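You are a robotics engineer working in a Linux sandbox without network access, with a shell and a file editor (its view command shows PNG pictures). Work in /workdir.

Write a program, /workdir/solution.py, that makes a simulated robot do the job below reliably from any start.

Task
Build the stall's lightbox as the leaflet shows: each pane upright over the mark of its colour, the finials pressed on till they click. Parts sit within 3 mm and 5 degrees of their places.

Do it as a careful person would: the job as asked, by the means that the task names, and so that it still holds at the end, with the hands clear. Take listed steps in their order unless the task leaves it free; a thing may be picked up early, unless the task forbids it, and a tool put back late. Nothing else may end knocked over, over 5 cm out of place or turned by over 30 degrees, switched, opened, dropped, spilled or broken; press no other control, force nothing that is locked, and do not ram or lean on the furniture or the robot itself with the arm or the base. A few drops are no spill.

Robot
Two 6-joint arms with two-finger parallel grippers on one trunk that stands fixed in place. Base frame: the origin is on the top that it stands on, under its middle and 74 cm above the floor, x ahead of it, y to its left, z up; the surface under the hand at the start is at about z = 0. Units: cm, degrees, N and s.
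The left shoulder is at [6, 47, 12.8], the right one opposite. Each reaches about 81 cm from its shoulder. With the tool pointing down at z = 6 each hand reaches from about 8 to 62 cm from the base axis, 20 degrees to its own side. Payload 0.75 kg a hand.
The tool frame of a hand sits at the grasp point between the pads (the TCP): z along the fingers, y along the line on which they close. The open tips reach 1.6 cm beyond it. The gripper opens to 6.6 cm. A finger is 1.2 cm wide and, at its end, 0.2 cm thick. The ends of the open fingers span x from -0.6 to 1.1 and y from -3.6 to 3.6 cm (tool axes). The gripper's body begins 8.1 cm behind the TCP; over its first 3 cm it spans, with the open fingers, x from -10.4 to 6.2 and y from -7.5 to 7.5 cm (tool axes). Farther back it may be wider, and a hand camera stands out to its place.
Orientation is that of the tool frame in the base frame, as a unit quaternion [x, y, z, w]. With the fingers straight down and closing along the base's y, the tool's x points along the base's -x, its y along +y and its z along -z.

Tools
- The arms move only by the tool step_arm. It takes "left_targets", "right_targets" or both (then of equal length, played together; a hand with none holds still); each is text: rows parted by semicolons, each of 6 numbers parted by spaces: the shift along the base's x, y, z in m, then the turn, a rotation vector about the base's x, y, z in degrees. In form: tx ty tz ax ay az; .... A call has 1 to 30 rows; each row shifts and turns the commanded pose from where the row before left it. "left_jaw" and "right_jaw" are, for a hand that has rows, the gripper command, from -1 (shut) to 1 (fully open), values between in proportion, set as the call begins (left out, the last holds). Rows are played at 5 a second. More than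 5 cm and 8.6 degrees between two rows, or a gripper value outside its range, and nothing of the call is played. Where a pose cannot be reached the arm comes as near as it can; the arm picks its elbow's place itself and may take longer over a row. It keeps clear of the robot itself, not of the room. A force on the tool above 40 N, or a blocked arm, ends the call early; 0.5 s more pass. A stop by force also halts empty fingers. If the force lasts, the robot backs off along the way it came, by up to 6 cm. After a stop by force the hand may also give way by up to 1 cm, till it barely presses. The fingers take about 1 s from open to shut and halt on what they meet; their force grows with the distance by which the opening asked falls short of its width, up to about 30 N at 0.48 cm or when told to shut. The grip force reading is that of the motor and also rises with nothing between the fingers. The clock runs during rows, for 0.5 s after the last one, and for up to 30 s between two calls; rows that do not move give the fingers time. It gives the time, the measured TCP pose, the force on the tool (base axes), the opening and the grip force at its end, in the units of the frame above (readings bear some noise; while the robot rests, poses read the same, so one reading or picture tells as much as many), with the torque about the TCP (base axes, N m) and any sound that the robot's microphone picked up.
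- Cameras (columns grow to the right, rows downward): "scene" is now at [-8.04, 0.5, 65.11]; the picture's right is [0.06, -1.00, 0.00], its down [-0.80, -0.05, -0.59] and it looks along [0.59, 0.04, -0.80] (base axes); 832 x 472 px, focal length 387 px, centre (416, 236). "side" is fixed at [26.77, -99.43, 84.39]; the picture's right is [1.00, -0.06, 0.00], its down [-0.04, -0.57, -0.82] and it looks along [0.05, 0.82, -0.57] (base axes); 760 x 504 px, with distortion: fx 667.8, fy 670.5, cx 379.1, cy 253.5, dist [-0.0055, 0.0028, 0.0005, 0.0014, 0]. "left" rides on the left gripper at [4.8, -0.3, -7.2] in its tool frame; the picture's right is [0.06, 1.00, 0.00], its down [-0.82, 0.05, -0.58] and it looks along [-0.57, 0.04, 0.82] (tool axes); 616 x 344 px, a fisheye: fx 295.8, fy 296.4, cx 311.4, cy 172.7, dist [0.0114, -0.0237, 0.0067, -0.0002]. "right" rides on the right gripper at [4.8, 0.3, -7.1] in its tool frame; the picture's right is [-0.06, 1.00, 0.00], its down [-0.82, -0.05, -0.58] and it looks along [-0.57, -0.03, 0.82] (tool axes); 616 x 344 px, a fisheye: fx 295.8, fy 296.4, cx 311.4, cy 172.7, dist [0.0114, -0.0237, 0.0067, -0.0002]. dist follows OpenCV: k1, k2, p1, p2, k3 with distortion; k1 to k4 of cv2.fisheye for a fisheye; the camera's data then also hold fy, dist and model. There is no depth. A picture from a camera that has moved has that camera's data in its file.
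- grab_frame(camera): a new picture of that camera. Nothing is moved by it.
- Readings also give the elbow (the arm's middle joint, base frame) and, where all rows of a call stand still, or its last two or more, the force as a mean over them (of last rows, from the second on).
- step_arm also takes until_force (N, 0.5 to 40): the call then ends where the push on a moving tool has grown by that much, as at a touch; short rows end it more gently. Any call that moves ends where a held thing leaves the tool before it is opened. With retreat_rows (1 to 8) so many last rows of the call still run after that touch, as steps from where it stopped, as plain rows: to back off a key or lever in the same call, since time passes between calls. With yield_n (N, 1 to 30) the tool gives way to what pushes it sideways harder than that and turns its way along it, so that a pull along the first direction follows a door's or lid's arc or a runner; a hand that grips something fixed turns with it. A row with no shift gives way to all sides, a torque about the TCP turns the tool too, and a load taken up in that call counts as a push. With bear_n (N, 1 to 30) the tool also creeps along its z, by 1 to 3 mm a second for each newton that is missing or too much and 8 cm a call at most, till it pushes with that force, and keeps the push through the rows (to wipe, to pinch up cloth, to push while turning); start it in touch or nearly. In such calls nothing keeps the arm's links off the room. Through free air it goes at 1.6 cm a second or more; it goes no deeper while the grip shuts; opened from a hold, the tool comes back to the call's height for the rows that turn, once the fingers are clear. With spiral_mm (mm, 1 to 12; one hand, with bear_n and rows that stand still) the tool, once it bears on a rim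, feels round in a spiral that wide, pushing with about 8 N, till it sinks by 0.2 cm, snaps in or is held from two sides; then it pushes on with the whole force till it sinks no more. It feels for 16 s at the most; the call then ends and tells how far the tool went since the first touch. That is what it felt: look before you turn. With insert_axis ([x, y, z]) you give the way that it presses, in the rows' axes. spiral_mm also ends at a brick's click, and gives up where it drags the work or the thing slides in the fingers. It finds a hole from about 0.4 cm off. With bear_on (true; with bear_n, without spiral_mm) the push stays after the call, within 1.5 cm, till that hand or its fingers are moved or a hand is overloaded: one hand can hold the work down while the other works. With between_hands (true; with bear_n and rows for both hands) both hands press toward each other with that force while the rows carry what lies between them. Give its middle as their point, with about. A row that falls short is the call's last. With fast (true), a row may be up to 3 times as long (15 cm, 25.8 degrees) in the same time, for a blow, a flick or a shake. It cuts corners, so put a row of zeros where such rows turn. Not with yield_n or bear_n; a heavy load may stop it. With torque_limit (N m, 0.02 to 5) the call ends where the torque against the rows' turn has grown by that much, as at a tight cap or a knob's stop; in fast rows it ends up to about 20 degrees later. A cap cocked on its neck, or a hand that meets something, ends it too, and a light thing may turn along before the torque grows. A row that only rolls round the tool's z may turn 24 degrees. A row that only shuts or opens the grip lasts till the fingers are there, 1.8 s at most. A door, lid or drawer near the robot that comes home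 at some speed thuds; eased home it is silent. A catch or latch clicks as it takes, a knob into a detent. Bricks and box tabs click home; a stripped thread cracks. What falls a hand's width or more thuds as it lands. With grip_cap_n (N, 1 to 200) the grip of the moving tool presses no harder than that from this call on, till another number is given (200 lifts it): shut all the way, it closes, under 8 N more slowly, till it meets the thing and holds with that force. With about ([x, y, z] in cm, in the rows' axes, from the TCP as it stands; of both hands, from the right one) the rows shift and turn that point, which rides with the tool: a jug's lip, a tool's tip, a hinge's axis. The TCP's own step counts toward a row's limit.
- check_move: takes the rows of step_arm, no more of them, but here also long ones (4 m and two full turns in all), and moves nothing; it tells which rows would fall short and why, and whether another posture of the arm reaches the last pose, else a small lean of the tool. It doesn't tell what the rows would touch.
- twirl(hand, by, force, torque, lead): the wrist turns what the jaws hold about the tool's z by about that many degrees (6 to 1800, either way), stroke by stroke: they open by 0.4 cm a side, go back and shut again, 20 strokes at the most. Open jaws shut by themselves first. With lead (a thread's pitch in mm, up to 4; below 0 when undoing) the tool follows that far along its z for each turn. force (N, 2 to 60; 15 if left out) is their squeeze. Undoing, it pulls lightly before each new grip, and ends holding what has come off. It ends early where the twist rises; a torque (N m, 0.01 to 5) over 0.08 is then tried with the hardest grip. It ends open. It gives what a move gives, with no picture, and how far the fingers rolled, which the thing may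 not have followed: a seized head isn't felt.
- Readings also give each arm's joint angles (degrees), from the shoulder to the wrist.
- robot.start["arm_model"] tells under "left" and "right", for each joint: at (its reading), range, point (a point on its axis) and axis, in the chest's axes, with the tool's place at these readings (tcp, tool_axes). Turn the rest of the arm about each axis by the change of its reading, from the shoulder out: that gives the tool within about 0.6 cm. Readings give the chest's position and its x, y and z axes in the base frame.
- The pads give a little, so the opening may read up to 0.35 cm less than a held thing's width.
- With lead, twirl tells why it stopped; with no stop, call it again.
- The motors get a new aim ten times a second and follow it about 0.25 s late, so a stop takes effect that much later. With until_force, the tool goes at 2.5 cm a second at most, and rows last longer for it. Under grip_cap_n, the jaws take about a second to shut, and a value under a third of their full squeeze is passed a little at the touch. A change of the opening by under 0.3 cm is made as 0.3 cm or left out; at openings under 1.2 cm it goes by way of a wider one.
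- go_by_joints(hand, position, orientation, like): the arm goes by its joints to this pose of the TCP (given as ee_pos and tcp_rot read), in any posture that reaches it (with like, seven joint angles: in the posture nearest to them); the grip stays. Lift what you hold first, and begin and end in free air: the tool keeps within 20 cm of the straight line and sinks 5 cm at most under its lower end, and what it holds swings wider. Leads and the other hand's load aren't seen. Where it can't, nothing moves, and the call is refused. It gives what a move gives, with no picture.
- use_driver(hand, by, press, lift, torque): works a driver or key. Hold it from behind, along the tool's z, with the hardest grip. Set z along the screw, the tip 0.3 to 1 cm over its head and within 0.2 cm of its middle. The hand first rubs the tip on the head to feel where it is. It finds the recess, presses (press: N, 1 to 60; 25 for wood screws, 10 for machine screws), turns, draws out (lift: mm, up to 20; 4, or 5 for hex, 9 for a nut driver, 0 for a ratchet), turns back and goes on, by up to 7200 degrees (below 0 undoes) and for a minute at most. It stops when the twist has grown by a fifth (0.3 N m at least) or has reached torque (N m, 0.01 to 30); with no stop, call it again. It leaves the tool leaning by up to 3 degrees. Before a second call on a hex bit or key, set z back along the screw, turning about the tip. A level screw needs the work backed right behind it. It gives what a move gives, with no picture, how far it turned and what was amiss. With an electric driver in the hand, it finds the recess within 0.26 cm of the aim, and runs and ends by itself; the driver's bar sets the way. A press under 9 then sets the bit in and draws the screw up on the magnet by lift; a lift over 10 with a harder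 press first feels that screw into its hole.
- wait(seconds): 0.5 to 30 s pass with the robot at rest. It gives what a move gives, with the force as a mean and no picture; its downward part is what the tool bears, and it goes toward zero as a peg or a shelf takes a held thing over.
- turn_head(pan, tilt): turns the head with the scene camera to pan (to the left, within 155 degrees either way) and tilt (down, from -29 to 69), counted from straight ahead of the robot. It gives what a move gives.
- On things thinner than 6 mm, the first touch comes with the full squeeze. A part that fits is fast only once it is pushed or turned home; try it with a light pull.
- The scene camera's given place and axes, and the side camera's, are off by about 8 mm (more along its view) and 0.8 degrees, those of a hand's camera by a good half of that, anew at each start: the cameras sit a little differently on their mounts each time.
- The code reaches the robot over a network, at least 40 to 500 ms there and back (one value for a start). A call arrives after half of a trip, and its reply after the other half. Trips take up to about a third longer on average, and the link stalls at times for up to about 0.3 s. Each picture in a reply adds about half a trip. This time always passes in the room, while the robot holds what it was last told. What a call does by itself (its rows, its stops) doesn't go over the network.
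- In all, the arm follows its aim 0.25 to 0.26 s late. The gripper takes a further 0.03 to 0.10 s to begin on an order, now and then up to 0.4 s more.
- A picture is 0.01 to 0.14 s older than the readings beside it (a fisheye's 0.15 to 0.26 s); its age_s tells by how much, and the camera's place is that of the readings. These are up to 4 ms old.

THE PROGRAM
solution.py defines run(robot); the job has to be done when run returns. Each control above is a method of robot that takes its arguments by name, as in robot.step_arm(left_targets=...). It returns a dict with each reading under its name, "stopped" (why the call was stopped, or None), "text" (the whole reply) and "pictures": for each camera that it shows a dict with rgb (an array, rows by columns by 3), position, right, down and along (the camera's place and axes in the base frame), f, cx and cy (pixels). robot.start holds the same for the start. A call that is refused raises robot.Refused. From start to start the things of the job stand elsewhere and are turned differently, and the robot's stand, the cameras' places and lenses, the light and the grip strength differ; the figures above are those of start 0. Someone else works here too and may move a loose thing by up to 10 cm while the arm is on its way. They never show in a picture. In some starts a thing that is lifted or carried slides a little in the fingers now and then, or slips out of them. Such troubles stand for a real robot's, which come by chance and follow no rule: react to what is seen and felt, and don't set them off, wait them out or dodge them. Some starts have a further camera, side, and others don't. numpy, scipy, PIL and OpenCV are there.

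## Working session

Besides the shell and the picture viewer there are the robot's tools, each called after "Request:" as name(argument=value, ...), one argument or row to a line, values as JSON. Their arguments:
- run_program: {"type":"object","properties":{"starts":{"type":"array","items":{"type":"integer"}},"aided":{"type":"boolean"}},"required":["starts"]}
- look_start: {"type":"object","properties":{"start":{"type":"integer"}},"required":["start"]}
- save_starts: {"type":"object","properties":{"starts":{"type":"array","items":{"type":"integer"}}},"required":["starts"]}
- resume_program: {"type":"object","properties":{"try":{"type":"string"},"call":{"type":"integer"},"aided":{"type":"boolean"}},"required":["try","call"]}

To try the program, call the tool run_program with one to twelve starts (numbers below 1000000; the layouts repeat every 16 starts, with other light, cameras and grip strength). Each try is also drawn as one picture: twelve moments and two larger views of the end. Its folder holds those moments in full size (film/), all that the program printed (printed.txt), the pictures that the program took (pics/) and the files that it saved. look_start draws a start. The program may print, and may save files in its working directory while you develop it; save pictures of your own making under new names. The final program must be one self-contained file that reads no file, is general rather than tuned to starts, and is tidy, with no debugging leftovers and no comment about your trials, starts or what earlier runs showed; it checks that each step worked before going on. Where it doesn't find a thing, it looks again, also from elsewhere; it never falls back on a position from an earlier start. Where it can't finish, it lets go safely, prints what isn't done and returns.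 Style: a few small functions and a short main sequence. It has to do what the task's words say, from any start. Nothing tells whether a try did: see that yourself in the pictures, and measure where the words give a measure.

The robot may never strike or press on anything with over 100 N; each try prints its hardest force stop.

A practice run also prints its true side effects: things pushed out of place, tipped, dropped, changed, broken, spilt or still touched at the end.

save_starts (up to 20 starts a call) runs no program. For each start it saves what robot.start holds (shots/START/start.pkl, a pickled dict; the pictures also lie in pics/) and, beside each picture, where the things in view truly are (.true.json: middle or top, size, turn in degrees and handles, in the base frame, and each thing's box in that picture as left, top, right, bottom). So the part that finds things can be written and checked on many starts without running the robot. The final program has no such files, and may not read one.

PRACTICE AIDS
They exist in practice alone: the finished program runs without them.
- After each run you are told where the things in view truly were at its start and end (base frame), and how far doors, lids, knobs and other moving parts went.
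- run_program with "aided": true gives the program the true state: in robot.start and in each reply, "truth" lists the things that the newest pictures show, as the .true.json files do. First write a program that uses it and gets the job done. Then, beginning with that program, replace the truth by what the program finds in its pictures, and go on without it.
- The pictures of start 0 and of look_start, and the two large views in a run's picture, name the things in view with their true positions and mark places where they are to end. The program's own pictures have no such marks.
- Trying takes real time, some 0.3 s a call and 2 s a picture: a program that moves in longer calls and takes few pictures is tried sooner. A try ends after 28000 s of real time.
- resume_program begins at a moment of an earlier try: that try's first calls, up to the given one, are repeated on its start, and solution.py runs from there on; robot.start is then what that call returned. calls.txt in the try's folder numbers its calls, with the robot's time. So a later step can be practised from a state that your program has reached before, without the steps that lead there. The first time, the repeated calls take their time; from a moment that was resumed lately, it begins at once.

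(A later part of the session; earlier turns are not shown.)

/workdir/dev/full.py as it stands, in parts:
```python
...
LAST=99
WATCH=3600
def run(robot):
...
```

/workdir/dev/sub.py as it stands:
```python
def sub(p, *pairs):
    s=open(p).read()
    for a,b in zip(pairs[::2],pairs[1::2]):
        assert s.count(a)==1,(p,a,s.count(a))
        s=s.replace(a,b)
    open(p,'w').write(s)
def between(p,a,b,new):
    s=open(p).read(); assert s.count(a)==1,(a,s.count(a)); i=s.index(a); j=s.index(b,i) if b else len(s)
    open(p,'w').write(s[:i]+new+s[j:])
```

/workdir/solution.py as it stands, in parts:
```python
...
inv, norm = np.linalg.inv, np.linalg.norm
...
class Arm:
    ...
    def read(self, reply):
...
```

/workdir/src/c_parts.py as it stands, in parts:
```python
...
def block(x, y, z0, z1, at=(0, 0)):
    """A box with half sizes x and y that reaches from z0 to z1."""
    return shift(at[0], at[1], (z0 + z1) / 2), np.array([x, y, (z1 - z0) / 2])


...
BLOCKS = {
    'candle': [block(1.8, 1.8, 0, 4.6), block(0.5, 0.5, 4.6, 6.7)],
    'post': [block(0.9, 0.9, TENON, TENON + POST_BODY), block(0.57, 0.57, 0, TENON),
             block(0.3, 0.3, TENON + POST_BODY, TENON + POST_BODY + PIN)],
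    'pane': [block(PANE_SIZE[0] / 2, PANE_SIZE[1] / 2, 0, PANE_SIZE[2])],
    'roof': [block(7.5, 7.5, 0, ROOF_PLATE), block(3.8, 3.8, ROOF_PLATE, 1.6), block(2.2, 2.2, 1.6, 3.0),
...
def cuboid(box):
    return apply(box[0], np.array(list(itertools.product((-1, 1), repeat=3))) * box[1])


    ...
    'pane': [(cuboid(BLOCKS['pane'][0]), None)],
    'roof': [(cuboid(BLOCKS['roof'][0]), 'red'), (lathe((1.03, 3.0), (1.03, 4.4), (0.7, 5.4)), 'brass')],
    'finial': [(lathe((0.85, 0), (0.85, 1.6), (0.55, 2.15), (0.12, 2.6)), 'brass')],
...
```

```bash
cd /workdir; cat src/h_handle.py
```

```text
# ---------------------------------------------------------------- taking and placing a part

def slips(arm, part):
    """Likely moves of a held part: it can slide between the pads, and swing about the line on which they close."""
    tool = arm.tool()
    swing = np.r_[np.cross(np.radians(tool[:3, 1]), part.pose[:3, 3] - tool[:3, 3]), tool[:3, 1]]
    return np.vstack([np.c_[(tool[:3, :3] * [0.6, 0.25, 0.6]).T, np.zeros((3, 3))], 7 * swing])


def lose(bench, part, what):
    """Forgets where a part is, so that it is looked for anew."""
    bench.parts.remove(part)
    bench.lost.append(part)
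    raise Trouble('the %s %s' % (part, what))


def made_out(part):
    """Whether enough of a part's outline was found. Over the roof, the lower half of a finial mirrors its red."""
    return part.support > 12 and part.fit > (0.25 if part.kind == 'finial' and part.pose[2, 3] > EAVES else 0.4)


def glance(bench, arm, part, grasp):
    """A list with a picture of the part from aside, to go with the one taken along the fingers."""
    if arm.partner.held is part:
        view = bench.overview()
        adjust([view], [bench.building()], bench.loose())
        view.spread = FIXED
        return [view]
    closing, camera = (part.pose @ grasp)[:3, 1], (arm.tool() @ arm.mount())[:3, 3]
    side = np.sign(closing @ (arm.foot()[:3, 3] + camera - 2 * part.middle))
    try:
        return [bench.look_at(cuboid(part.boxes()[0]), Z + 0.7 * side * closing, (17, 21, 25), [arm])]
    except Trouble:
        return []


def sight(bench, arm, part, aside=()):
    """Fits a part to a new picture of the hand that is to take it, and to those from aside; False if it is not made out."""
    view, others, before = bench.look(arm), bench.others(part), part.pose
    view.spread, views = FIXED, [*aside, view]
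    if aside and part.kind == 'finial':
        part.pose = pin_down(views, part.kind, None, part.pose, others).pose
    search(views, part, others, slips(arm.partner, part) if arm.partner.held is part else np.diag([0.5, 0.5, 0.05, 0, 0, 3]))
    part.spread = np.r_[0.3, 0.3, 0.1, 1, 1, 3]
    adjust(views, [part], others, (8, 4, 2))
    found, _, _, sought = trace(view, part, others, 2)
    if made_out(part) and len(found) >= 0.2 * sought:
        return True
    part.pose = before
    return False


def gripping(arm):
    width = WIDTH[arm.held.kind]
    return max(width - 0.7, width / 4) < arm.gap < width + 0.5


def check_grip(bench, arm):
    if not gripping(arm):
        part, arm.held = arm.held, None
        if arm.partner.held is part:
            raise Trouble('the other hand missed the %s' % part)
        lose(bench, part, 'is not in the fingers')


def differ(A, B, distance, degrees):
    v = gap_between(A, B)
    return norm(v[:3]) > distance or norm(v[3:]) > degrees


def seize(bench, arm, part, grasp):
    """Closes the fingers on a part that is loose, or held out by the other hand."""
    expected, giver = part.pose @ grasp, arm.partner
    aside = glance(bench, arm, part, grasp)
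    bench.travel(arm, arm.posture(expected @ BACK), opening=OPEN)
    if not sight(bench, arm, part, aside):
        if giver.held is part:
            raise Trouble('the %s cannot be made out in the fingers' % part)
        lose(bench, part, 'is not where it was')
    if giver.held is part:
        giver.grip = inv(giver.tool()) @ part.pose
    at = part.pose @ grasp
    if differ(expected, at, 2, 20):
        raise Trouble('the %s is not quite where it seemed to be' % part)
    arm.at_work = True
    arm.creep(at @ shift(z=-3), opening=OPENING[part.kind])
    arm.creep(at @ shift(z=-0.8))
    arm.settle(at, within=0.12)
    arm.jaws(0)
    # The fingers centre the part and square it to their pads.
    slip = unnudge(inv(arm.tool()) @ part.pose @ grasp) * [1, 0, 1, 0, 1, 0]
    arm.held, arm.grip, part.tries = part, nudge(slip) @ inv(grasp), 0
    check_grip(bench, arm)


def lift(bench, arm):
    """Raises the held part till it is clear of what it stood on or in."""
    start = arm.tool()
    for height in np.arange(1, 15) * 1.2:
        balls = arm.held.balls(arm.held.pose)
        if (box_distance(balls[:, :3], bench.obstacles(arm.held)).min(1) - balls[:, 3]).min() > 0.6:
            return
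        arm.creep(shift(z=height) @ start, learn=0.3)


def pick(bench, arm, part, grasp):
    at = part.pose @ grasp
    bench.make_way(arm, arm.posture(np.array([at @ BACK, at, LIFT @ at])))
    seize(bench, arm, part, grasp)
    part.origin = part.pose
    arm.creep(LIFT @ arm.tool())
    lift(bench, arm)
    check_grip(bench, arm)


def carry(bench, arm, pose, *later):
    """Brings the held part to a pose, with the other arm clear of that and of the later ones."""
    postures = arm.posture(np.array([pose, *later]) @ inv(arm.grip))
    bench.make_way(arm, postures)
    bench.travel(arm, postures[0])
    check_grip(bench, arm)


def fetch(bench, plan):
    """Gets the part into the hand that is to place it."""
    first, grasp = (plan.arm.partner, plan.giver[0]) if plan.giver else (plan.arm, plan.grasp)
    if not first.held:
        pick(bench, first, plan.part, grasp)
    if plan.giver:
        carry(bench, first, plan.giver[1])
        seize(bench, plan.arm, plan.part, plan.grasp)
        let_go(first)
        check_grip(bench, plan.arm)


class Watch:
    """The free arm's camera, looking at a joint from two sides while the other arm works on it."""

    def __init__(self, bench, plan):
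        self.bench, self.part, self.arm, self.free = bench, plan.part, plan.arm, plan.arm.partner
        self.anchor, self.slipped = None, False
        arm, free, entry = self.arm, self.free, plan.place.entry
        half, top = BLOCKS[self.part.kind][0][1], max(T[2, 3] + size[2] for T, size in BLOCKS[self.part.kind]) - 0.5
        foot = np.array([[x, y, 0.2] for x in (-half[0], half[0]) for y in (-half[1], half[1])])
        joint = apply(shift(z=entry) @ plan.goal, np.vstack([foot, foot + 1.5 * Z]))
        around = np.vstack([apply(shift(z=entry) @ plan.goal, foot * 0.7 + top * Z), joint[:4] * [1.3, 1.3, 0] + 4 * Z])
        target, at = joint.mean(0), shift(z=plan.early) @ plan.goal @ inv(arm.grip)
        sweep = np.vstack([bench.body(arm), bench.body(arm, arm.posture(np.array([at, at @ BACK])))])
        best = 35 if target[2] < 10 else 14
        q = bench.viewpoints(free, target, (15, 19, 24, 30), best + np.array([-12, 0, 12, 26]), 12)
        q = q[bench.room(free, q, bench.obstacles(), OPEN, balls=sweep) > 1]
        if not len(q):
            raise Trouble('the place of the %s cannot be seen' % self.part)
        rays, boxes = (free.tool(q) @ free.mount())[:, :3, 3] - target, bench.obstacles(self.part)
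        cost = (norm(rays, axis=1) / 15 + 2 / slack(q) + np.abs(np.degrees(np.arcsin(unit(rays)[:, 2])) - best) / 35
                - 3 * bench.visible(free, q, joint, boxes) - bench.visible(free, q, around, boxes))
        level = unit(rays[:, :2])
        self.postures, self.pairs = q, cost + cost[:, None] + 3 * (level @ level.T) ** 4 + cdist(q, q, 'chebyshev') / 150
        self.move_on(self.pairs.min(1) + np.abs(q - free.aim).max(1) / 300)

    def move_on(self, costs):
        """Takes the camera to the cheapest station that it can get to."""
        for k in np.argsort(costs)[:12]:
            way = self.bench.route(self.free, self.postures[k])
            if way is not None:
                self.station = k
                return self.free.follow(way, opening=OPEN)
            self.pairs[:, k] += 1
        raise Trouble('the place of the %s cannot be seen' % self.part)

    def views(self):
        bench, arm = self.bench, self.arm
        first, then = bench.look(self.free), arm.tool()
        self.move_on(self.pairs[self.station])
        views = [first, bench.look(self.free)]
        if arm.held:
            first.carried = {arm.held: arm.tool() @ inv(then)}
        views += [] if self.part.kind == 'pane' else [bench.look(arm)]
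        for view in views:
            bench.align(view)
        return views

    def measure(self):
        """Fits the part and the cameras to new pictures; False if the part is not made out."""
        bench, part, views = self.bench, self.part, self.views()
        ways = slips(self.arm, part) if self.arm.held else swings(part, [0.2, 0.2, 0.6, 2, 2, 1])
        near = copy.copy(part)
        others = bench.others(part)
        self.slipped = search(views, part, others, ways) > search(views, near, others, ways / 4) + 0.025
        if not self.slipped:
            part.pose = near.pose
        rise, spin = 0.3 if self.slipped or self.anchor is None else 0.12, 0.5 if part.kind == 'post' else 2
        part.spread = np.r_[0.3, 0.3, rise, 2, 2, spin]
        adjust(views, [bench.building(), part], bench.loose(), (6, 4, 2))
        return made_out(part)

    def measure_load(self):
        """Measures the grip. Unless the part has slipped, this starts from the first result, so that errors do not add up."""
        arm = self.arm
        check_grip(self.bench, arm)
        arm.grip = arm.grip if self.anchor is None else self.anchor
        if not (self.measure() or self.measure()):
            raise Trouble('the %s cannot be made out in the fingers' % self.part)
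        arm.grip = inv(arm.tool()) @ arm.held.pose
        if self.slipped or self.anchor is None:
            self.anchor = arm.grip


def splay(bench, plan, views):
    """How far the two posts of a pane stand wider apart at their tops than they should."""
    posts = sorted((part for part in bench.parts if part.kind == 'post'), key=lambda post: norm(post.middle - plan.part.middle))[:2]
    leaning, rest = [copy.copy(post) for post in posts], bench.building(*posts)
    for post in leaning:
        post.spread = np.r_[0.05, 0.05, 0.02, 1, 1, 1]
        search(views, post, [rest, *leaning, *bench.loose()], np.diag([0, 0, 0, 2, 2, 0])[3:5], (0.4, 0.25, 0.15))
    adjust(views, [rest] + leaning, bench.loose(), (6, 4, 2))
    a, b = (apply(post.pose, (TENON + POST_BODY) * Z) @ plan.goal[:3, 1] for post in leaning)
    return abs(a - b) - 2 * PITCH


def enter(bench, plan, watch):
    """Touches down lightly, a little elsewhere each time, till the part sinks into its joint."""
    arm, hover, misses = plan.arm, HOVER[plan.part.kind], 0
    mouth = shift(z=plan.place.entry) @ plan.goal
    for _ in range(16):
        if arm.clicked:
            return
        watch.measure_load()
        off = gap_between(mouth, arm.held.pose)
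        distance, degrees = (0.75, 12) if plan.part.kind == 'finial' and off[2] < -0.35 else (0.5, 3.5)
        near = norm(off[:2]) < distance and norm(off[3:5]) < degrees
        if near and off[2] < -0.35:
            return
        if differ(plan.grasp, inv(arm.grip), 1, 15):
            raise Trouble('the %s has shifted in the fingers' % plan.part)
        if off[2] < (0.2 if near else hover - 0.8):
            arm.creep(shift(z=(0.4 if near else hover - 0.5) - off[2]) @ arm.tool(), learn=0)
        if not near or off[2] > 1:
            arm.settle(shift(z=hover - 0.6) @ mouth @ inv(arm.grip), arm.grip, 0.15)
            arm.creep(shift(z=0.5) @ mouth @ inv(arm.grip))
            continue
        aside = 0.05 * np.sqrt(max(misses - 1, 0)) * np.array([np.cos(2.4 * misses), np.sin(2.4 * misses)])
        over = shift(*aside, 0.25) @ mouth @ inv(arm.grip)
        arm.settle(over, arm.grip)
        arm.creep(shift(z=-0.95) @ over, learn=0)
        if arm.tool()[2, 3] > over[2, 3] - 0.5:
            arm.creep(shift(z=0.7) @ arm.tool(), learn=0)
        misses += 1
    raise Trouble('the %s does not go in' % plan.part)


def slide(plan, start, end):
    """Moves a part that is in its joint from one height over its goal to another, in short steps; returns where it got to."""
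    for height in np.linspace(start, end, int(abs(end - start) / 1.1) + 2)[1:]:
        plan.arm.creep(shift(z=height) @ plan.goal @ inv(plan.arm.grip), learn=0.5 * (height > 0))
        reached = plan.part.pose[2, 3] - plan.goal[2, 3]
        if reached > height + 1.2:
            break
    return reached


def insert(bench, plan, watch):
    """Gets the part into its joint and down it; a pane that spreads its posts has missed a groove."""
    kind, entry = plan.part.kind, plan.place.entry
    for _ in range(4):
        enter(bench, plan, watch)
        height = slide(plan, entry - 0.7, 5) if kind == 'pane' else entry - 0.7
        if kind != 'pane' or splay(bench, plan, watch.views()) < 0.58:
            height = slide(plan, height, plan.early or (0.1 if kind == 'finial' else -0.3))
            if plan.arm.clicked or height < plan.early + (0.9 if kind == 'pane' else 0.55):
                return
        slide(plan, height, entry + HOVER[kind])
    raise Trouble('the %s does not go down' % plan.part)


def bear_down(arm):
    """Pushes down harder and harder, keeping the tool over its spot, till something clicks."""
    bias, spot = arm.bias, arm.tool()
    with contextlib.suppress(Trouble):
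        for _ in range(24):
            if arm.clicked or arm.force[2] > 33:
                break
            arm.creep(shift(z=arm.tool()[2, 3] - spot[2, 3] - 0.55) @ spot, learn=0.8)
    arm.bias = bias


def press(bench, part):
    """Sets the nearly shut fingertips astride the point of a finial on its pin, and presses; True if it clicks."""
    grasp, cost = ASTRIDE
    pose, at = part.pose, part.pose @ grasp
    costs = [cost + rate(bench, arm, part, [at, shift(z=-0.5) @ at, at @ BACK], (STRADDLE, STRADDLE, OPEN))
             + bench.random.uniform(0, 0.5, len(at)) for arm in bench.arms]
    k, g = np.unravel_index(np.argmin(costs), np.shape(costs))
    arm = bench.arms[k]
    bench.make_way(arm, arm.posture(np.array([at[g], at[g] @ BACK])))
    bench.travel(arm, arm.posture(at[g] @ BACK), opening=OPEN)
    sight(bench, arm, part)
    at, part.pose = shift(*apply(part.pose, 2.3 * Z) - apply(pose, 2.3 * Z)) @ at[g], pose
    arm.at_work, arm.clicked = True, False
    arm.creep(shift(z=1.8) @ at, opening=STRADDLE)
    arm.settle(shift(z=0.6) @ at)
    arm.creep(at, learn=0)
    bear_down(arm)
    let_go(arm)
    return arm.clicked


def let_go(arm):
    """Eases off, opens the fingers a little and draws the hand back."""
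    arm.held, arm.at_work, opening = None, False, min(OPEN, arm.gap + LET_GO)
    for _ in range(3):
        with contextlib.suppress(Trouble):
            arm.creep(arm.tool(), learn=0)
            arm.jaws(opening)
            break
    with contextlib.suppress(Trouble):
        arm.creep(arm.tool() @ BACK, learn=0)


def put_down(bench, arm, goal):
    part = arm.held
    carry(bench, arm, LIFT @ goal, goal)
    arm.creep(shift(z=0.7) @ goal @ inv(arm.grip))
    arm.creep(shift(z=-0.2) @ goal @ inv(arm.grip), learn=0)
    let_go(arm)
    part.pose = goal


def sits(plan):
    """Whether the part, as last seen, is in its place. A pane's grooves keep it there along its width."""
    off = unnudge(inv(plan.goal) @ plan.part.pose) * [1, plan.part.kind != 'pane', 1, 1, 1, 1]
    distance, degrees = (0.75, 12) if plan.part.kind == 'finial' else (0.5, 4.5)
    return norm(off[:2]) < distance and off[2] < 0.45 and norm(off[3:5]) < degrees


def arrival(bench, plan):
    """The pose over its joint to which the part is carried: with room for a slip, where the arm's reach allows."""
    poses = np.array([shift(z=plan.place.entry + HOVER[plan.part.kind] + more) @ plan.goal for more in (1.5, 0.7, 0)])
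    at = poses @ inv(plan.arm.grip)
    costs = rate(bench, plan.arm, plan.part, [at, at[[2, 2, 2]]], [plan.arm.gap])
    return poses[np.argmax(np.isfinite(costs) | [False, False, True])]


def fasten(bench, plan, watch):
    """Presses a finial home as it is held or, if that fails, from above."""
    arm, part = plan.arm, plan.part
    bear_down(arm)
    if not arm.clicked:
        arm.creep(arm.tool(), learn=0)
        watch.measure_load()
        if not sits(plan):
            raise Trouble('the finial is not on its pin')
    let_go(arm)
    part.pose = plan.goal
    if not (arm.clicked or any(press(bench, part) for _ in range(3))):
        raise Trouble('the finial does not click')


def release(bench, plan, watch):
    """Lets a part go in its joint, and looks whether it sits there."""
    let_go(plan.arm)
    plan.part.pose = plan.goal
    if not (watch.measure() or watch.measure()):
        lose(bench, plan.part, 'is not in its place')
    if not sits(plan):
        raise Trouble('the %s does not sit right' % plan.part)


def put_in(bench, plan):
    """Brings the held part into its place, and makes sure that it sits there."""
    arm, part = plan.arm, plan.part
    arm.clicked, part.tries = False, part.tries + 1
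    carry(bench, arm, arrival(bench, plan), plan.goal)
    watch = Watch(bench, plan)
    insert(bench, plan, watch)
    (fasten if part.kind == 'finial' else release)(bench, plan, watch)
    part.pose, part.placed = plan.goal, True
```

```bash
cd /workdir; python3 - <<'E'
exec(open('/workdir/dev/sub.py').read())
sub('src/c_parts.py', "'roof': [(cuboid(BLOCKS['roof'][0]), 'red')", "'roof': [(cuboid(block(7.45, 7.45, 0, 0.7)), 'red')")
sub('src/h_handle.py', "    return norm(off[:2]) < distance and off[2] < 0.45 and norm(off[3:5]) < degrees", "    return norm(off[:2]) < distance and off[2] < (0.65 if plan.part.kind == 'roof' else 0.45) and norm(off[3:5]) < degrees")
sub('dev/full.py', "WATCH=3600", "WATCH=7000")
E
dev/mk.sh dev/draw.py dev/dbg.py dev/full.py; wc -l solution.py; free -m; df -h /workdir | tail -1
```

```text
2013 solution.py
               total        used        free      shared  buff/cache   available
Mem:            3984         356        3504          13         344        3627
Swap:              0           0           0
/dev/vda        252G  4.2G   77G   6% /
```

Request:
run_program(
  starts=[67,68,70,71,72,73,74,75,76,77],
  aided=true,
)

```text
start 67: the simulator could not run this start; take another

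start 68: the program ran to its end; ended at 2152 s after 894 calls; force stops 13, the hardest at 49 N; side effects: none; picture: runs/031_start68/film.png
truly, at the start (base frame, cm): green lightbox pane middle [46.5, -20.5, 7.1], turned -90.0 degrees; orange lightbox pane middle [35.0, -20.5, 7.1], turned -90.0 degrees; yellow lightbox pane middle [35.0, -7.0, 7.1], turned -90.0 degrees; pink lightbox pane middle [46.5, -7.0, 7.1], turned -90.0 degrees; grooved post middle [45.3, 45.0, 9.0], turned -180.0 degrees; grooved post middle [45.3, 39.0, 9.0], turned 90.0 degrees; grooved post middle [45.3, 33.0, 9.0], turned -180.0 degrees; grooved post middle [45.3, 27.0, 9.0], turned 90.0 degrees; battery candle middle [18.5, 10.6, 3.4], turned -64.0 degrees; lightbox roof middle [30.7, 38.8, 3.5], turned 91.0 degrees; brass finial middle [22.9, -0.8, 1.6], turned -179.0 degrees; brass finial middle [18.4, 19.8, 0.8], turned 42.0 degrees; brass finial middle [20.8, -14.7, 1.6], turned 175.0 degrees; brass finial middle [32.1, -24.4, 1.6], turned 172.0 degrees; lightbox plinth middle [36.8, 12.0, 2.8], turned -90.0 degrees; lightbox board middle [36.8, 12.0, 1.5], turned -90.0 degrees
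truly, at the end (base frame, cm): green lightbox pane middle [31.4, 12.1, 10.1], turned -90.0 degrees; orange lightbox pane middle [36.9, 6.5, 10.1], turned 0.0 degrees; yellow lightbox pane middle [42.4, 12.0, 10.1], turned -90.0 degrees; pink lightbox pane middle [36.8, 17.5, 10.1], turned -1.0 degrees; grooved post middle [42.4, 17.5, 10.3], turned -180.0 degrees; grooved post middle [42.3, 6.5, 10.3], turned 91.0 degrees; grooved post middle [31.4, 6.6, 10.3], turned 0.0 degrees; grooved post middle [31.3, 17.6, 10.3], turned -90.0 degrees; battery candle middle [36.8, 12.2, 7.2], turned 25.0 degrees; lightbox roof middle [36.8, 12.1, 19.2], turned -90.0 degrees; brass finial middle [31.4, 6.6, 18.6], turned 131.0 degrees; brass finial middle [42.4, 17.5, 18.6], turned -170.0 degrees; brass finial middle [42.3, 6.5, 18.6], turned -176.0 degrees; brass finial middle [32.1, -24.5, 1.6], turned 172.0 degrees; orange t-shirt middle [33.7, -40.8, 3.2], its own corners (two of the hem, then the upper outer ends) [[33.3, -32.9, 0.1], [34.1, -40.1, 0.1], [23.9, -45.7, 0.1], [41.4, -35.3, 0.1]], the middle of its top edge [31.4, -49.2, 0.5], 20% lying open; lightbox plinth middle [36.9, 12.0, 2.8], turned -90.0 degrees
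98/64 moved [-0.03 -0.07 -0.01  0.03 -0.1  -0.73]
   #878 t=2110  ['stops so far: 11, the hardest at 49 N']
   #879 t=2112  ['stops so far: 11, the hardest at 49 N']
   #880 t=2114 stopped in row 4 (right hand): the force on the tool passed its limit at 44 N (the readings are from after the stop); the commanded pose is now the measured one ['stops so far: 12, the hardest at 49 N', 'stopped in row 4 (right hand): the force on the tool passed its limit at 44 N (the readings are from after the stop); the commanded pose is now the measured one']
Setback: the right arm was stopped: stopped in row 4 (right hand): the force on the tool passed its limit at 44 N (the readings are from after the stop); the commanded pose is now the measured one.
   in fetch/pick/seize/settle/creep/play #880 [('left', 6.61, 'None'), ('right', 3.15, 'None')]
   #881 t=2115  ['stops so far: 12, the hardest at 49 N']
   #882 t=2117  ['stops so far: 12, the hardest at 49 N']
   #883 t=2120  ['stops so far: 12, the hardest at 49 N']
JOB #883 finial [ -4.69 -37.86   1.57] right    cost 4.7 z 1.7 tilt -80 az 30 early 0 t=2120 cpu 2
   #884 t=2128  ['stops so far: 12, the hardest at 49 N']
   #886 t=2135  ['stops so far: 12, the hardest at 49 N']
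 [86] #887 seize finial true [ -4.7 -36.5   1.6] yaw 172 tilt 89 | est-true [ 0.29 -0.05 -0.02] yaw 40.4 tilt 88.9 fit 1.00/67 moved [ 0.04 -0.03 -0.01  0.13 -0.09  0.36]
   #888 t=2138  ['stops so far: 12, the hardest at 49 N']
   #889 t=2140  ['stops so far: 12, the hardest at 49 N']
   #890 t=2142 stopped in row 4 (right hand): the force on the tool passed its limit at 46 N (the readings are from after the stop); the commanded pose is now the measured one ['stops so far: 13, the hardest at 49 N', 'stopped in row 4 (right hand): the force on the tool passed its limit at 46 N (the readings are from after the stop); the commanded pose is now the measured one']
Setback: the right arm was stopped: stopped in row 4 (right hand): the force on the tool passed its limit at 46 N (the readings are from after the stop); the commanded pose is now the measured one.
   in fetch/pick/seize/settle/creep/play #890 [('left', 6.61, 'None'), ('right', 3.11, 'None')]
   #891 t=2143  ['stops so far: 13, the hardest at 49 N']
   #892 t=2145  ['stops so far: 13, the hardest at 49 N']
   #893 t=2148  ['stops so far: 13, the hardest at 49 N']
Gave up: a finial could not be put in
   #894 t=2152  ['stops so far: 13, the hardest at 49 N']
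END t=2152 real 5095 cpu 216 MB 515

start 70: the program did not end by itself; ended at 126 s after 52 calls; force stops 0; side effects: none; picture: runs/031_start70/film.png
truly, at the start (base frame, cm): green lightbox pane middle [46.5, -25.5, 7.1], turned -90.0 degrees; orange lightbox pane middle [35.0, -25.5, 7.1], turned -90.0 degrees; yellow lightbox pane middle [35.0, -12.0, 7.1], turned -90.0 degrees; pink lightbox pane middle [46.5, -12.0, 7.1], turned -90.0 degrees; grooved post middle [45.3, 40.0, 9.0], turned -180.0 degrees; grooved post middle [45.3, 34.0, 9.0], turned 90.0 degrees; grooved post middle [45.3, 28.0, 9.0], turned -180.0 degrees; grooved post middle [45.3, 22.0, 9.0], turned 90.0 degrees; battery candle middle [23.1, 18.4, 4.2], turned -180.0 degrees; lightbox roof middle [30.8, 36.0, 3.5], turned -90.0 degrees; brass finial middle [18.9, -2.1, 0.8], turned 100.0 degrees; brass finial middle [26.0, 12.6, 1.6], turned -131.0 degrees; brass finial middle [31.3, -31.1, 1.6], turned 62.0 degrees; brass finial middle [21.7, -20.1, 1.6], turned 61.0 degrees; lightbox plinth middle [36.8, 7.0, 2.8], turned -90.0 degrees; lightbox board middle [36.8, 7.0, 1.5], turned -90.0 degrees
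truly, at the end (base frame, cm): green lightbox pane middle [46.5, -25.5, 7.1], turned -90.0 degrees; orange lightbox pane middle [35.0, -25.5, 7.1], turned -90.0 degrees; yellow lightbox pane middle [35.0, -12.0, 7.1], turned -90.0 degrees; pink lightbox pane middle [46.5, -12.0, 7.1], turned -90.0 degrees; grooved post middle [45.3, 40.0, 9.0], turned -180.0 degrees; grooved post middle [45.3, 34.0, 9.0], turned 90.0 degrees; grooved post middle [45.3, 28.0, 9.0], turned -180.0 degrees; grooved post middle [45.3, 22.0, 9.0], turned 90.0 degrees; battery candle middle [23.1, 18.4, 4.2], turned -180.0 degrees; lightbox roof middle [30.8, 36.0, 3.5], turned -90.0 degrees; brass finial middle [18.9, -2.1, 0.8], turned 100.0 degrees; brass finial middle [26.0, 12.6, 1.6], turned -131.0 degrees; brass finial middle [31.3, -31.1, 1.6], turned 62.0 degrees; brass finial middle [21.7, -20.1, 1.6], turned 61.0 degrees; lightbox plinth middle [36.8, 7.0, 2.8], turned -90.0 degrees; lightbox board middle [36.8, 7.0, 1.5], turned -90.0 degrees
('yellow', 'pink', 'green', 'orange') t=46
   found roof None 1.20 roof true [-6.  29.   3.5] yaw -90 tilt 0 | est-true [ 0.1  -0.14  0.07] yaw 89.8 tilt 0.5
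   found pane pink 0.82 pink pane true [  9.7 -19.    7.1] yaw -90 tilt 2 | est-true [ 0.    0.15 -0.08] yaw -0.1 tilt 1.4
   found pane yellow 0.90 yellow pane true [ -1.8 -19.    7.1] yaw -90 tilt 2 | est-true [ 0.26  0.14 -0.07] yaw 0.2 tilt 0.5
   found pane orange 0.95 orange pane true [ -1.8 -32.5   7.1] yaw -90 tilt 2 | est-true [ 0.4   0.01 -0.06] yaw 179.6 tilt 3.3
   found pane green 0.85 green pane true [  9.7 -32.5   7.1] yaw -90 tilt 2 | est-true [ 0.13  0.11 -0.06] yaw 178.8 tilt 2.7
   found post None 0.87 post true [ 8.5 27.   9. ] yaw 90 tilt 0 | est-true [ 0.09 -0.18 -0.12] yaw -0.5 tilt 0.6
   found post None 0.79 post true [ 8.5 21.   9. ] yaw -180 tilt 0 | est-true [ 0.11 -0.12 -0.11] yaw -177.2 tilt 0.4
   found post None 0.89 post true [ 8.5 33.   9. ] yaw -180 tilt 0 | est-true [ 0.05 -0.13 -0.14] yaw -177.9 tilt 0.6
   found post None 0.77 post true [ 8.5 15.   9. ] yaw 90 tilt 0 | est-true [-0.06 -0.11 -0.12] yaw -178.4 tilt 0.5
   found post None 0.86 post true [ 8.5 15.   9. ] yaw 90 tilt 0 | est-true [ 0.23 -0.14 -0.17] yaw 179.8 tilt 0.1
   found finial None 1.17 finial true [-17.9  -9.1   0.8] yaw 100 tilt 89 | est-true [ 0.1  -0.01  0.09] yaw 25.6 tilt 88.9
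   found finial None 1.09 finial true [-10.8   5.6   1.6] yaw -131 tilt 89 | est-true [ 0.11 -0.07  0.03] yaw 144.6 tilt 89.1
   found finial None 1.10 finial true [-15.1 -27.1   1.6] yaw 61 tilt 89 | est-true [0.03 0.06 0.06] yaw 62.1 tilt 90.0
   found finial None 1.18 finial true [ -5.5 -38.1   1.6] yaw 62 tilt 89 | est-true [0.05 0.13 0.07] yaw 128.6 tilt 91.0
   found candle None 1.03 candle true [-13.7  11.4   4.2] yaw -180 tilt 0 | est-true [ 0.25  0.08 -0.35] yaw -2.1 tilt 0.6
   grooves 2 post true [ 8.5 27.   9. ] yaw 90 tilt 0 | est-true [ 0.21 -0.09 -0.08] yaw 79.4 tilt 0.6
   grooves 1 post true [ 8.5 21.   9. ] yaw -180 tilt 0 | est-true [ 0.07 -0.14 -0.12] yaw 174.8 tilt 0.8
   grooves 0 post true [ 8.5 33.   9. ] yaw -180 tilt 0 | est-true [ 0.12 -0.12 -0.1 ] yaw -179.2 tilt 0.3

start 71: the program ran to its end; ended at 2017 s after 825 calls; force stops 0; side effects: none; picture: runs/031_start71/film.png
truly, at the start (base frame, cm): green lightbox pane middle [46.5, -25.5, 7.1], turned -90.0 degrees; orange lightbox pane middle [35.0, -25.5, 7.1], turned -90.0 degrees; yellow lightbox pane middle [35.0, -12.0, 7.1], turned -90.0 degrees; pink lightbox pane middle [46.5, -12.0, 7.1], turned -90.0 degrees; grooved post middle [45.3, 40.0, 9.0], turned 180.0 degrees; grooved post middle [45.3, 34.0, 9.0], turned 90.0 degrees; grooved post middle [45.3, 28.0, 9.0], turned 180.0 degrees; grooved post middle [45.3, 22.0, 9.0], turned 90.0 degrees; battery candle middle [23.9, 5.0, 4.2], turned 152.0 degrees; lightbox roof middle [32.0, 41.8, 3.5], turned -132.0 degrees; brass finial middle [23.8, -0.5, 1.6], turned 135.0 degrees; brass finial middle [22.1, -6.6, 1.6], turned 12.0 degrees; brass finial middle [29.2, -18.6, 1.6], turned -26.0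 degrees; brass finial middle [30.5, -27.4, 1.6], turned 116.0 degrees; lightbox plinth middle [36.8, 7.0, 2.8], turned -90.0 degrees; lightbox board middle [36.8, 7.0, 1.5], turned -90.0 degrees
truly, at the end (base frame, cm): green lightbox pane middle [31.3, 7.0, 10.1], turned -90.0 degrees; orange lightbox pane middle [36.8, 1.6, 10.1], turned -180.0 degrees; yellow lightbox pane middle [42.3, 7.1, 10.1], turned -89.0 degrees; pink lightbox pane middle [36.8, 12.5, 10.1], turned 0.0 degrees; grooved post middle [42.3, 12.5, 10.3], turned -180.0 degrees; grooved post middle [31.3, 12.4, 10.3], turned -90.0 degrees; grooved post middle [31.3, 1.5, 10.3], turned 1.0 degrees; grooved post middle [42.3, 1.5, 10.3], turned 88.0 degrees; battery candle middle [36.9, 7.1, 7.2], turned -144.0 degrees; lightbox roof middle [36.8, 7.0, 19.2], turned 90.0 degrees; brass finial middle [31.3, 12.4, 18.6], turned -2.0 degrees; brass finial middle [42.3, 1.5, 18.6], turned -166.0 degrees; brass finial middle [42.3, 12.5, 18.6], turned 8.0 degrees; brass finial middle [31.3, 1.5, 18.6], turned -140.0 degrees; orange t-shirt middle [33.7, -45.8, 3.2], its own corners (two of the hem, then the upper outer ends) [[33.3, -37.9, 0.1], [34.1, -45.1, 0.1], [23.9, -50.7, 0.1], [41.4, -40.3, 0.1]], the middle of its top edge [31.4, -54.2, 0.5], 20% lying open
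   -0.03  0.09] yaw 26.9 tilt 89.5
JOB #712 finial [-12.38 -28.99   1.68] right    cost 2.2 z 2.1 tilt -60 az 100 early 0 t=1726 cpu 1
 [68] #716 seize finial true [-11.8 -27.8   1.6] yaw 155 tilt 90 | est-true [ 0.2  -0.06  0.04] yaw 25.4 tilt 88.8 fit 0.92/58 moved [-0.02  0.02  0.01 -0.    0.02  0.56]
 [69] #729 measure_load finial true [-5.8 -5.6 22.2] yaw -139 tilt 2 | est-true [ 0.08  0.02 -0.1 ] yaw 100.5 tilt 0.5 fit 0.70/57 moved [ 0.03 -0.08 -0.04  1.41 -0.43  0.09]
 [70] #738 measure_load finial true [-5.6 -5.5 20. ] yaw -140 tilt 3 | est-true [ 0.02 -0.01 -0.05] yaw 100.0 tilt 0.6 fit 0.61/51 moved [ 0.09  0.05 -0.13  0.15 -0.92 -0.04]
 [71] #748 measure_load finial true [-5.5 -5.4 18.9] yaw -140 tilt 3 | est-true [ 0.    0.12 -0.09] yaw 100.2 tilt 1.1 fit 0.38/32 moved [-0.02  0.04 -0.03 -0.74  0.24  0.15]
   #757 t=1827  ['heard: snap']
   pressed right held [-0.2 -1.5 19.7] True steps 8 moved [ 0.02  0.08 -0.35  0.53 -0.25  0.02] lag [ 0.    1.82  1.95 -1.77 -0.74 -0.44] tau [ -0.29 -10.43  -7.3    2.44   0.19   0.  ]
DONE finial (array([-5.5, -5.4, 18.6]), -140.0, 0) t=1834
JOB #760 finial [-13.73  -8.42   1.64] right  setdown  cost 4.2 z 0.5 tilt +20 az 120 early 0 t=1834 cpu 2
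 [72] #767 seize finial true [-13.   -7.5   1.6] yaw 135 tilt 89 | est-true [0.28 0.1  0.08] yaw 84.8 tilt 88.8 fit 0.96/65 moved [ 0.03  0.03 -0.02  0.11 -0.11  0.29]
JOB #779 finial [-13.   -24.     1.65] left    cost 1.8 z 2.2 tilt -50 az -90 early 0 t=1894 cpu 1
 [73] #785 seize finial true [-13.7 -23.    1.6] yaw -151 tilt 89 | est-true [ 0.09 -0.14 -0.01] yaw -132.7 tilt 90.1 fit 0.95/62 moved [-0.02 -0.06  0.01  0.16  0.14  0.24]
 [74] #798 measure_load finial true [-5.5  4.9 23.5] yaw -3 tilt 2 | est-true [ 0.05 -0.05 -0.09] yaw -90.6 tilt 1.8 fit 0.71/52 moved [-0.03 -0.01  0.03 -0.83 -0.9  -0.31]
 [75] #805 measure_load finial true [-5.6  5.6 20.2] yaw -2 tilt 1 | est-true [ 0.05 -0.08 -0.04] yaw -89.8 tilt 1.0 fit 0.69/57 moved [-0.05 -0.06 -0.06 -3.15 -0.01  0.14]
 [76] #812 measure_load finial true [-5.6  5.5 18.9] yaw -2 tilt 1 | est-true [-0.   -0.03 -0.02] yaw -90.3 tilt 0.9 fit 0.41/33 moved [-0.05 -0.08  0.01 -0.83 -0.14 -0.12]
   #819 t=1995  ['heard: snap']
   pressed left held [-1.1  2.3 19.8] True steps 6 moved [ 0.05 -0.07 -0.13 -0.47 -0.4   0.3 ] lag [ 0.11  2.21  3.08 -2.81 -1.73 -1.26] tau [-0.24 -8.4  -6.78  2.09 -0.08  0.  ]
DONE finial (array([-5.5,  5.4, 18.6]), -2.0, 0) t=2002
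The lightbox is built.
END t=2017 real 4788 cpu 198 MB 501

start 72: the program ran to its end; ended at 2869 s after 1065 calls; force stops 0; side effects: none; picture: runs/031_start72/film.png
truly, at the start (base frame, cm): green lightbox pane middle [46.5, -30.5, 7.1], turned -90.0 degrees; orange lightbox pane middle [35.0, -30.5, 7.1], turned -90.0 degrees; yellow lightbox pane middle [35.0, -17.0, 7.1], turned -90.0 degrees; pink lightbox pane middle [46.5, -17.0, 7.1], turned -90.0 degrees; grooved post middle [45.3, 35.0, 9.0], turned -180.0 degrees; grooved post middle [45.3, 29.0, 9.0], turned 90.0 degrees; grooved post middle [45.3, 23.0, 9.0], turned -180.0 degrees; grooved post middle [45.3, 17.0, 9.0], turned 90.0 degrees; battery candle middle [15.7, 11.6, 1.9], turned -88.0 degrees; lightbox roof middle [32.3, 32.8, 3.5], turned -99.0 degrees; brass finial middle [26.5, -20.1, 1.6], turned 96.0 degrees; brass finial middle [19.0, 2.5, 0.8], turned 9.0 degrees; brass finial middle [17.0, -21.5, 0.8], turned -5.0 degrees; brass finial middle [26.9, -35.2, 1.6], turned 46.0 degrees; lightbox plinth middle [36.8, 2.0, 2.8], turned -90.0 degrees; lightbox board middle [36.8, 2.0, 1.5], turned -90.0 degrees
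truly, at the end (base frame, cm): green lightbox pane middle [31.3, 2.1, 10.1], turned -90.0 degrees; orange lightbox pane middle [36.7, -3.5, 10.1], turned 179.0 degrees; yellow lightbox pane middle [42.3, 2.0, 10.1], turned -90.0 degrees; pink lightbox pane middle [36.8, 7.5, 10.1], turned 0.0 degrees; grooved post middle [42.3, 7.6, 10.3], turned -180.0 degrees; grooved post middle [31.3, 7.6, 10.3], turned -90.0 degrees; grooved post middle [31.3, -3.4, 10.3], turned 0.0 degrees; grooved post middle [42.3, -3.4, 10.3], turned 90.0 degrees; battery candle middle [36.8, 1.9, 7.2], turned 133.0 degrees; lightbox roof middle [36.8, 2.1, 19.2], turned -180.0 degrees; brass finial middle [42.3, -3.4, 18.6], turned -180.0 degrees; brass finial middle [18.8, 3.4, 0.8], turned 9.0 degrees; brass finial middle [42.3, 7.5, 18.6], turned 1.0 degrees; brass finial middle [31.2, -3.3, 18.7], turned 123.0 degrees; orange t-shirt middle [33.7, -50.8, 3.2], its own corners (two of the hem, then the upper outer ends) [[33.3, -42.9, 0.1], [34.1, -50.1, 0.1], [23.9, -55.7, 0.1], [41.4, -45.3, 0.1]], the middle of its top edge [31.4, -59.2, 0.5], 20% lying open
 [-17.9   1.    0.8] yaw 8 tilt 90 | est-true [ 0.17 -0.22 -0.03] yaw -34.4 tilt 89.3 fit 0.87/55 moved [ 0.04 -0.06 -0.02 -0.25 -0.02 -0.24]
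Setback: the finial is not in the fingers.
   in fetch/pick/seize/check_grip/lose #978 [('left', 2.54, 'None'), ('right', 6.59, 'None')]
   found finial None 1.23 finial true [-17.8   0.8   0.8] yaw 9 tilt 90 | est-true [ 0.22 -0.09  0.06] yaw -158.4 tilt 89.8
JOB #988 finial [-17.76   2.     0.86] left  setdown  cost 4.8 z 1.2 tilt +10 az 150 early 0 t=2623 cpu 2
 [86] #993 seize finial true [-17.8   0.8   0.8] yaw 9 tilt 90 | est-true [ 0.17 -0.17  0.06] yaw -131.6 tilt 89.1 fit 0.98/62 moved [-0.02 -0.06  0.   -0.18 -0.01  0.74]
Setback: the finial is not in the fingers.
   in fetch/pick/seize/check_grip/lose #997 [('left', 2.54, 'None'), ('right', 6.59, 'None')]
   found finial None 1.22 finial true [-17.9   0.9   0.8] yaw 9 tilt 90 | est-true [ 0.21 -0.1   0.07] yaw 12.0 tilt 90.1
JOB #1008 finial [-17.86   2.09   0.87] left  setdown  cost 4.8 z 1.2 tilt -0 az 15 early 0 t=2686 cpu 2
 [87] #1014 seize finial true [-17.9   0.9   0.8] yaw 9 tilt 90 | est-true [ 0.17 -0.12  0.02] yaw 101.0 tilt 90.1 fit 0.90/56 moved [-0.02  0.11 -0.02 -0.01  0.09  0.07]
Setback: the finial is not in the fingers.
   in fetch/pick/seize/check_grip/lose #1018 [('left', 2.54, 'None'), ('right', 6.59, 'None')]
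   found finial None 1.23 finial true [-17.9   1.    0.8] yaw 9 tilt 90 | est-true [ 0.09 -0.09  0.05] yaw -39.3 tilt 89.4
JOB #1029 finial [-18.     2.19   0.83] left  setdown  cost 4.8 z 1.2 tilt -0 az 15 early 0 t=2756 cpu 2
 [88] #1035 seize finial true [-17.9   1.    0.8] yaw 9 tilt 90 | est-true [ 0.14 -0.16  0.01] yaw -163.4 tilt 89.8 fit 0.85/53 moved [-0.01 -0.   -0.01 -0.11  0.11 -0.29]
Setback: the finial is not in the fingers.
   in fetch/pick/seize/check_grip/lose #1039 [('left', 2.54, 'None'), ('right', 6.59, 'None')]
   found finial None 1.22 finial true [-17.9   1.2   0.8] yaw 9 tilt 90 | est-true [0.19 0.02 0.06] yaw -65.6 tilt 88.7
JOB #1050 finial [-17.9    2.5    0.83] left  setdown  cost 4.8 z 1.2 tilt -0 az 15 early 0 t=2823 cpu 2
 [89] #1056 seize finial true [-17.9   1.2   0.8] yaw 9 tilt 90 | est-true [ 0.16 -0.15  0.02] yaw -157.8 tilt 89.5 fit 0.92/56 moved [-0.02 -0.02 -0.01 -0.11  0.07 -0.88]
Setback: the finial is not in the fingers.
   in fetch/pick/seize/check_grip/lose #1060 [('left', 2.54, 'None'), ('right', 6.59, 'None')]
Gave up: a finial could not be put in
END t=2869 real 5994 cpu 239 MB 520

start 73: the program did not end by itself; ended at 194 s after 56 calls; force stops 0; side effects: none; picture: runs/031_start73/film.png
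truly, at the start (base frame, cm): green lightbox pane middle [46.5, -35.5, 7.1], turned -90.0 degrees; orange lightbox pane middle [35.0, -35.5, 7.1], turned -90.0 degrees; yellow lightbox pane middle [35.0, -22.0, 7.1], turned -90.0 degrees; pink lightbox pane middle [46.5, -22.0, 7.1], turned -90.0 degrees; grooved post middle [45.3, 30.0, 9.0], turned 180.0 degrees; grooved post middle [45.3, 24.0, 9.0], turned 90.0 degrees; grooved post middle [45.3, 18.0, 9.0], turned 180.0 degrees; grooved post middle [45.3, 12.0, 9.0], turned 90.0 degrees; battery candle middle [18.9, -5.2, 3.7], turned -60.0 degrees; lightbox roof middle [32.7, 34.4, 3.5], turned -116.0 degrees; brass finial middle [28.5, -14.7, 1.6], turned -139.0 degrees; brass finial middle [19.2, -23.4, 0.8], turned -123.0 degrees; brass finial middle [29.8, -33.1, 1.6], turned -13.0 degrees; brass finial middle [22.9, -28.9, 1.6], turned 164.0 degrees; lightbox plinth middle [36.8, -3.0, 2.8], turned -90.0 degrees; lightbox board middle [36.8, -3.0, 1.5], turned -90.0 degrees
truly, at the end (base frame, cm): green lightbox pane middle [46.5, -35.5, 7.1], turned -90.0 degrees; orange lightbox pane middle [35.0, -35.5, 7.1], turned -90.0 degrees; yellow lightbox pane middle [35.0, -22.0, 7.1], turned -90.0 degrees; pink lightbox pane middle [46.5, -22.0, 7.1], turned -90.0 degrees; grooved post middle [45.3, 30.0, 9.0], turned 180.0 degrees; grooved post middle [45.3, 24.0, 9.0], turned 90.0 degrees; grooved post middle [45.3, 18.0, 9.0], turned 180.0 degrees; grooved post middle [45.3, 12.0, 9.0], turned 90.0 degrees; battery candle middle [18.9, -5.2, 3.7], turned -60.0 degrees; lightbox roof middle [32.7, 34.4, 3.5], turned -116.0 degrees; brass finial middle [28.5, -14.7, 1.6], turned -139.0 degrees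; brass finial middle [19.2, -23.4, 0.8], turned -123.0 degrees; brass finial middle [29.8, -33.1, 1.6], turned -13.0 degrees; brass finial middle [22.9, -28.9, 1.6], turned 164.0 degrees; orange t-shirt middle [33.7, -55.8, 3.2], its own corners (two of the hem, then the upper outer ends) [[33.3, -47.9, 0.1], [34.1, -55.1, 0.1], [23.9, -60.7, 0.1], [41.4, -50.3, 0.1]], the middle of its top edge [31.4, -64.2, 0.5], 20% lying open; lightbox plinth middle [36.8, -3.0, 2.8], turned -90.0 degrees
('yellow', 'pink', 'green', 'orange') t=49
   found roof None 1.12 roof true [-4.1 37.4  3.5] yaw -116 tilt 0 | est-true [0.06 0.02 0.16] yaw 63.8 tilt 0.7
   found pane pink 0.86 pink pane true [  9.7 -19.    7.1] yaw -90 tilt 2 | est-true [ 0.18  0.27 -0.06] yaw 179.7 tilt 0.4
   found pane yellow 0.86 yellow pane true [ -1.8 -19.    7.1] yaw -90 tilt 2 | est-true [ 0.15  0.21 -0.07] yaw 0.0 tilt 1.5
   found pane orange 0.91 orange pane true [ -1.8 -32.5   7.1] yaw -90 tilt 2 | est-true [ 0.08  0.25 -0.07] yaw 179.9 tilt 1.6
   found pane green 0.90 green pane true [  9.7 -32.5   7.1] yaw -90 tilt 2 | est-true [ 0.07  0.19 -0.01] yaw -0.4 tilt 1.9
   found post None 0.81 post true [ 8.5 27.   9. ] yaw 90 tilt 0 | est-true [ 0.27  0.05 -0.14] yaw -78.2 tilt 0.3
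   found post None 0.83 post true [ 8.5 33.   9. ] yaw 180 tilt 0 | est-true [ 0.17  0.01 -0.17] yaw 4.3 tilt 0.3
   found post None 0.80 post true [ 8.5 21.   9. ] yaw 180 tilt 0 | est-true [ 0.15 -0.12 -0.12] yaw 179.5 tilt 0.2
   found post None 0.72 post true [ 8.5 15.   9. ] yaw 90 tilt 0 | est-true [ 0.18 -0.05 -0.15] yaw 92.9 tilt 0.3
   found post None 0.77 post true [ 8.5 15.   9. ] yaw 90 tilt 0 | est-true [-0.05 -0.14 -0.16] yaw 89.2 tilt 0.3
   found finial None 1.09 finial true [-17.6 -20.4   0.8] yaw -123 tilt 89 | est-true [0.21 0.16 0.06] yaw 93.0 tilt 89.6
   found finial None 1.07 finial true [-13.9 -25.9   1.6] yaw 164 tilt 89 | est-true [0.23 0.19 0.09] yaw 48.4 tilt 87.6
   found finial None 1.05 finial true [ -8.3 -11.7   1.6] yaw -139 tilt 89 | est-true [0.11 0.13 0.06] yaw 117.8 tilt 88.5
   found finial None 1.02 finial true [ -7.  -30.1   1.6] yaw -13 tilt 89 | est-true [0.14 0.25 0.07] yaw -95.9 tilt 88.3
   found candle None 1.03 candle true [-17.9  -2.2   3.7] yaw -60 tilt 17 | est-true [ 0.13 -0.04 -0.29] yaw 4.9 tilt 16.5
   grooves 2 post true [ 8.5 27.   9. ] yaw 90 tilt 0 | est-true [ 0.07  0.06 -0.13] yaw 92.1 tilt 0.5
   grooves 2 post true [ 8.5 33.   9. ] yaw 180 tilt 0 | est-true [ 0.05  0.01 -0.13] yaw -40.9 tilt 0.4

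start 74: the program ran to its end; ended at 230 s after 54 calls; force stops 0; side effects: none; picture: runs/031_start74/film.png
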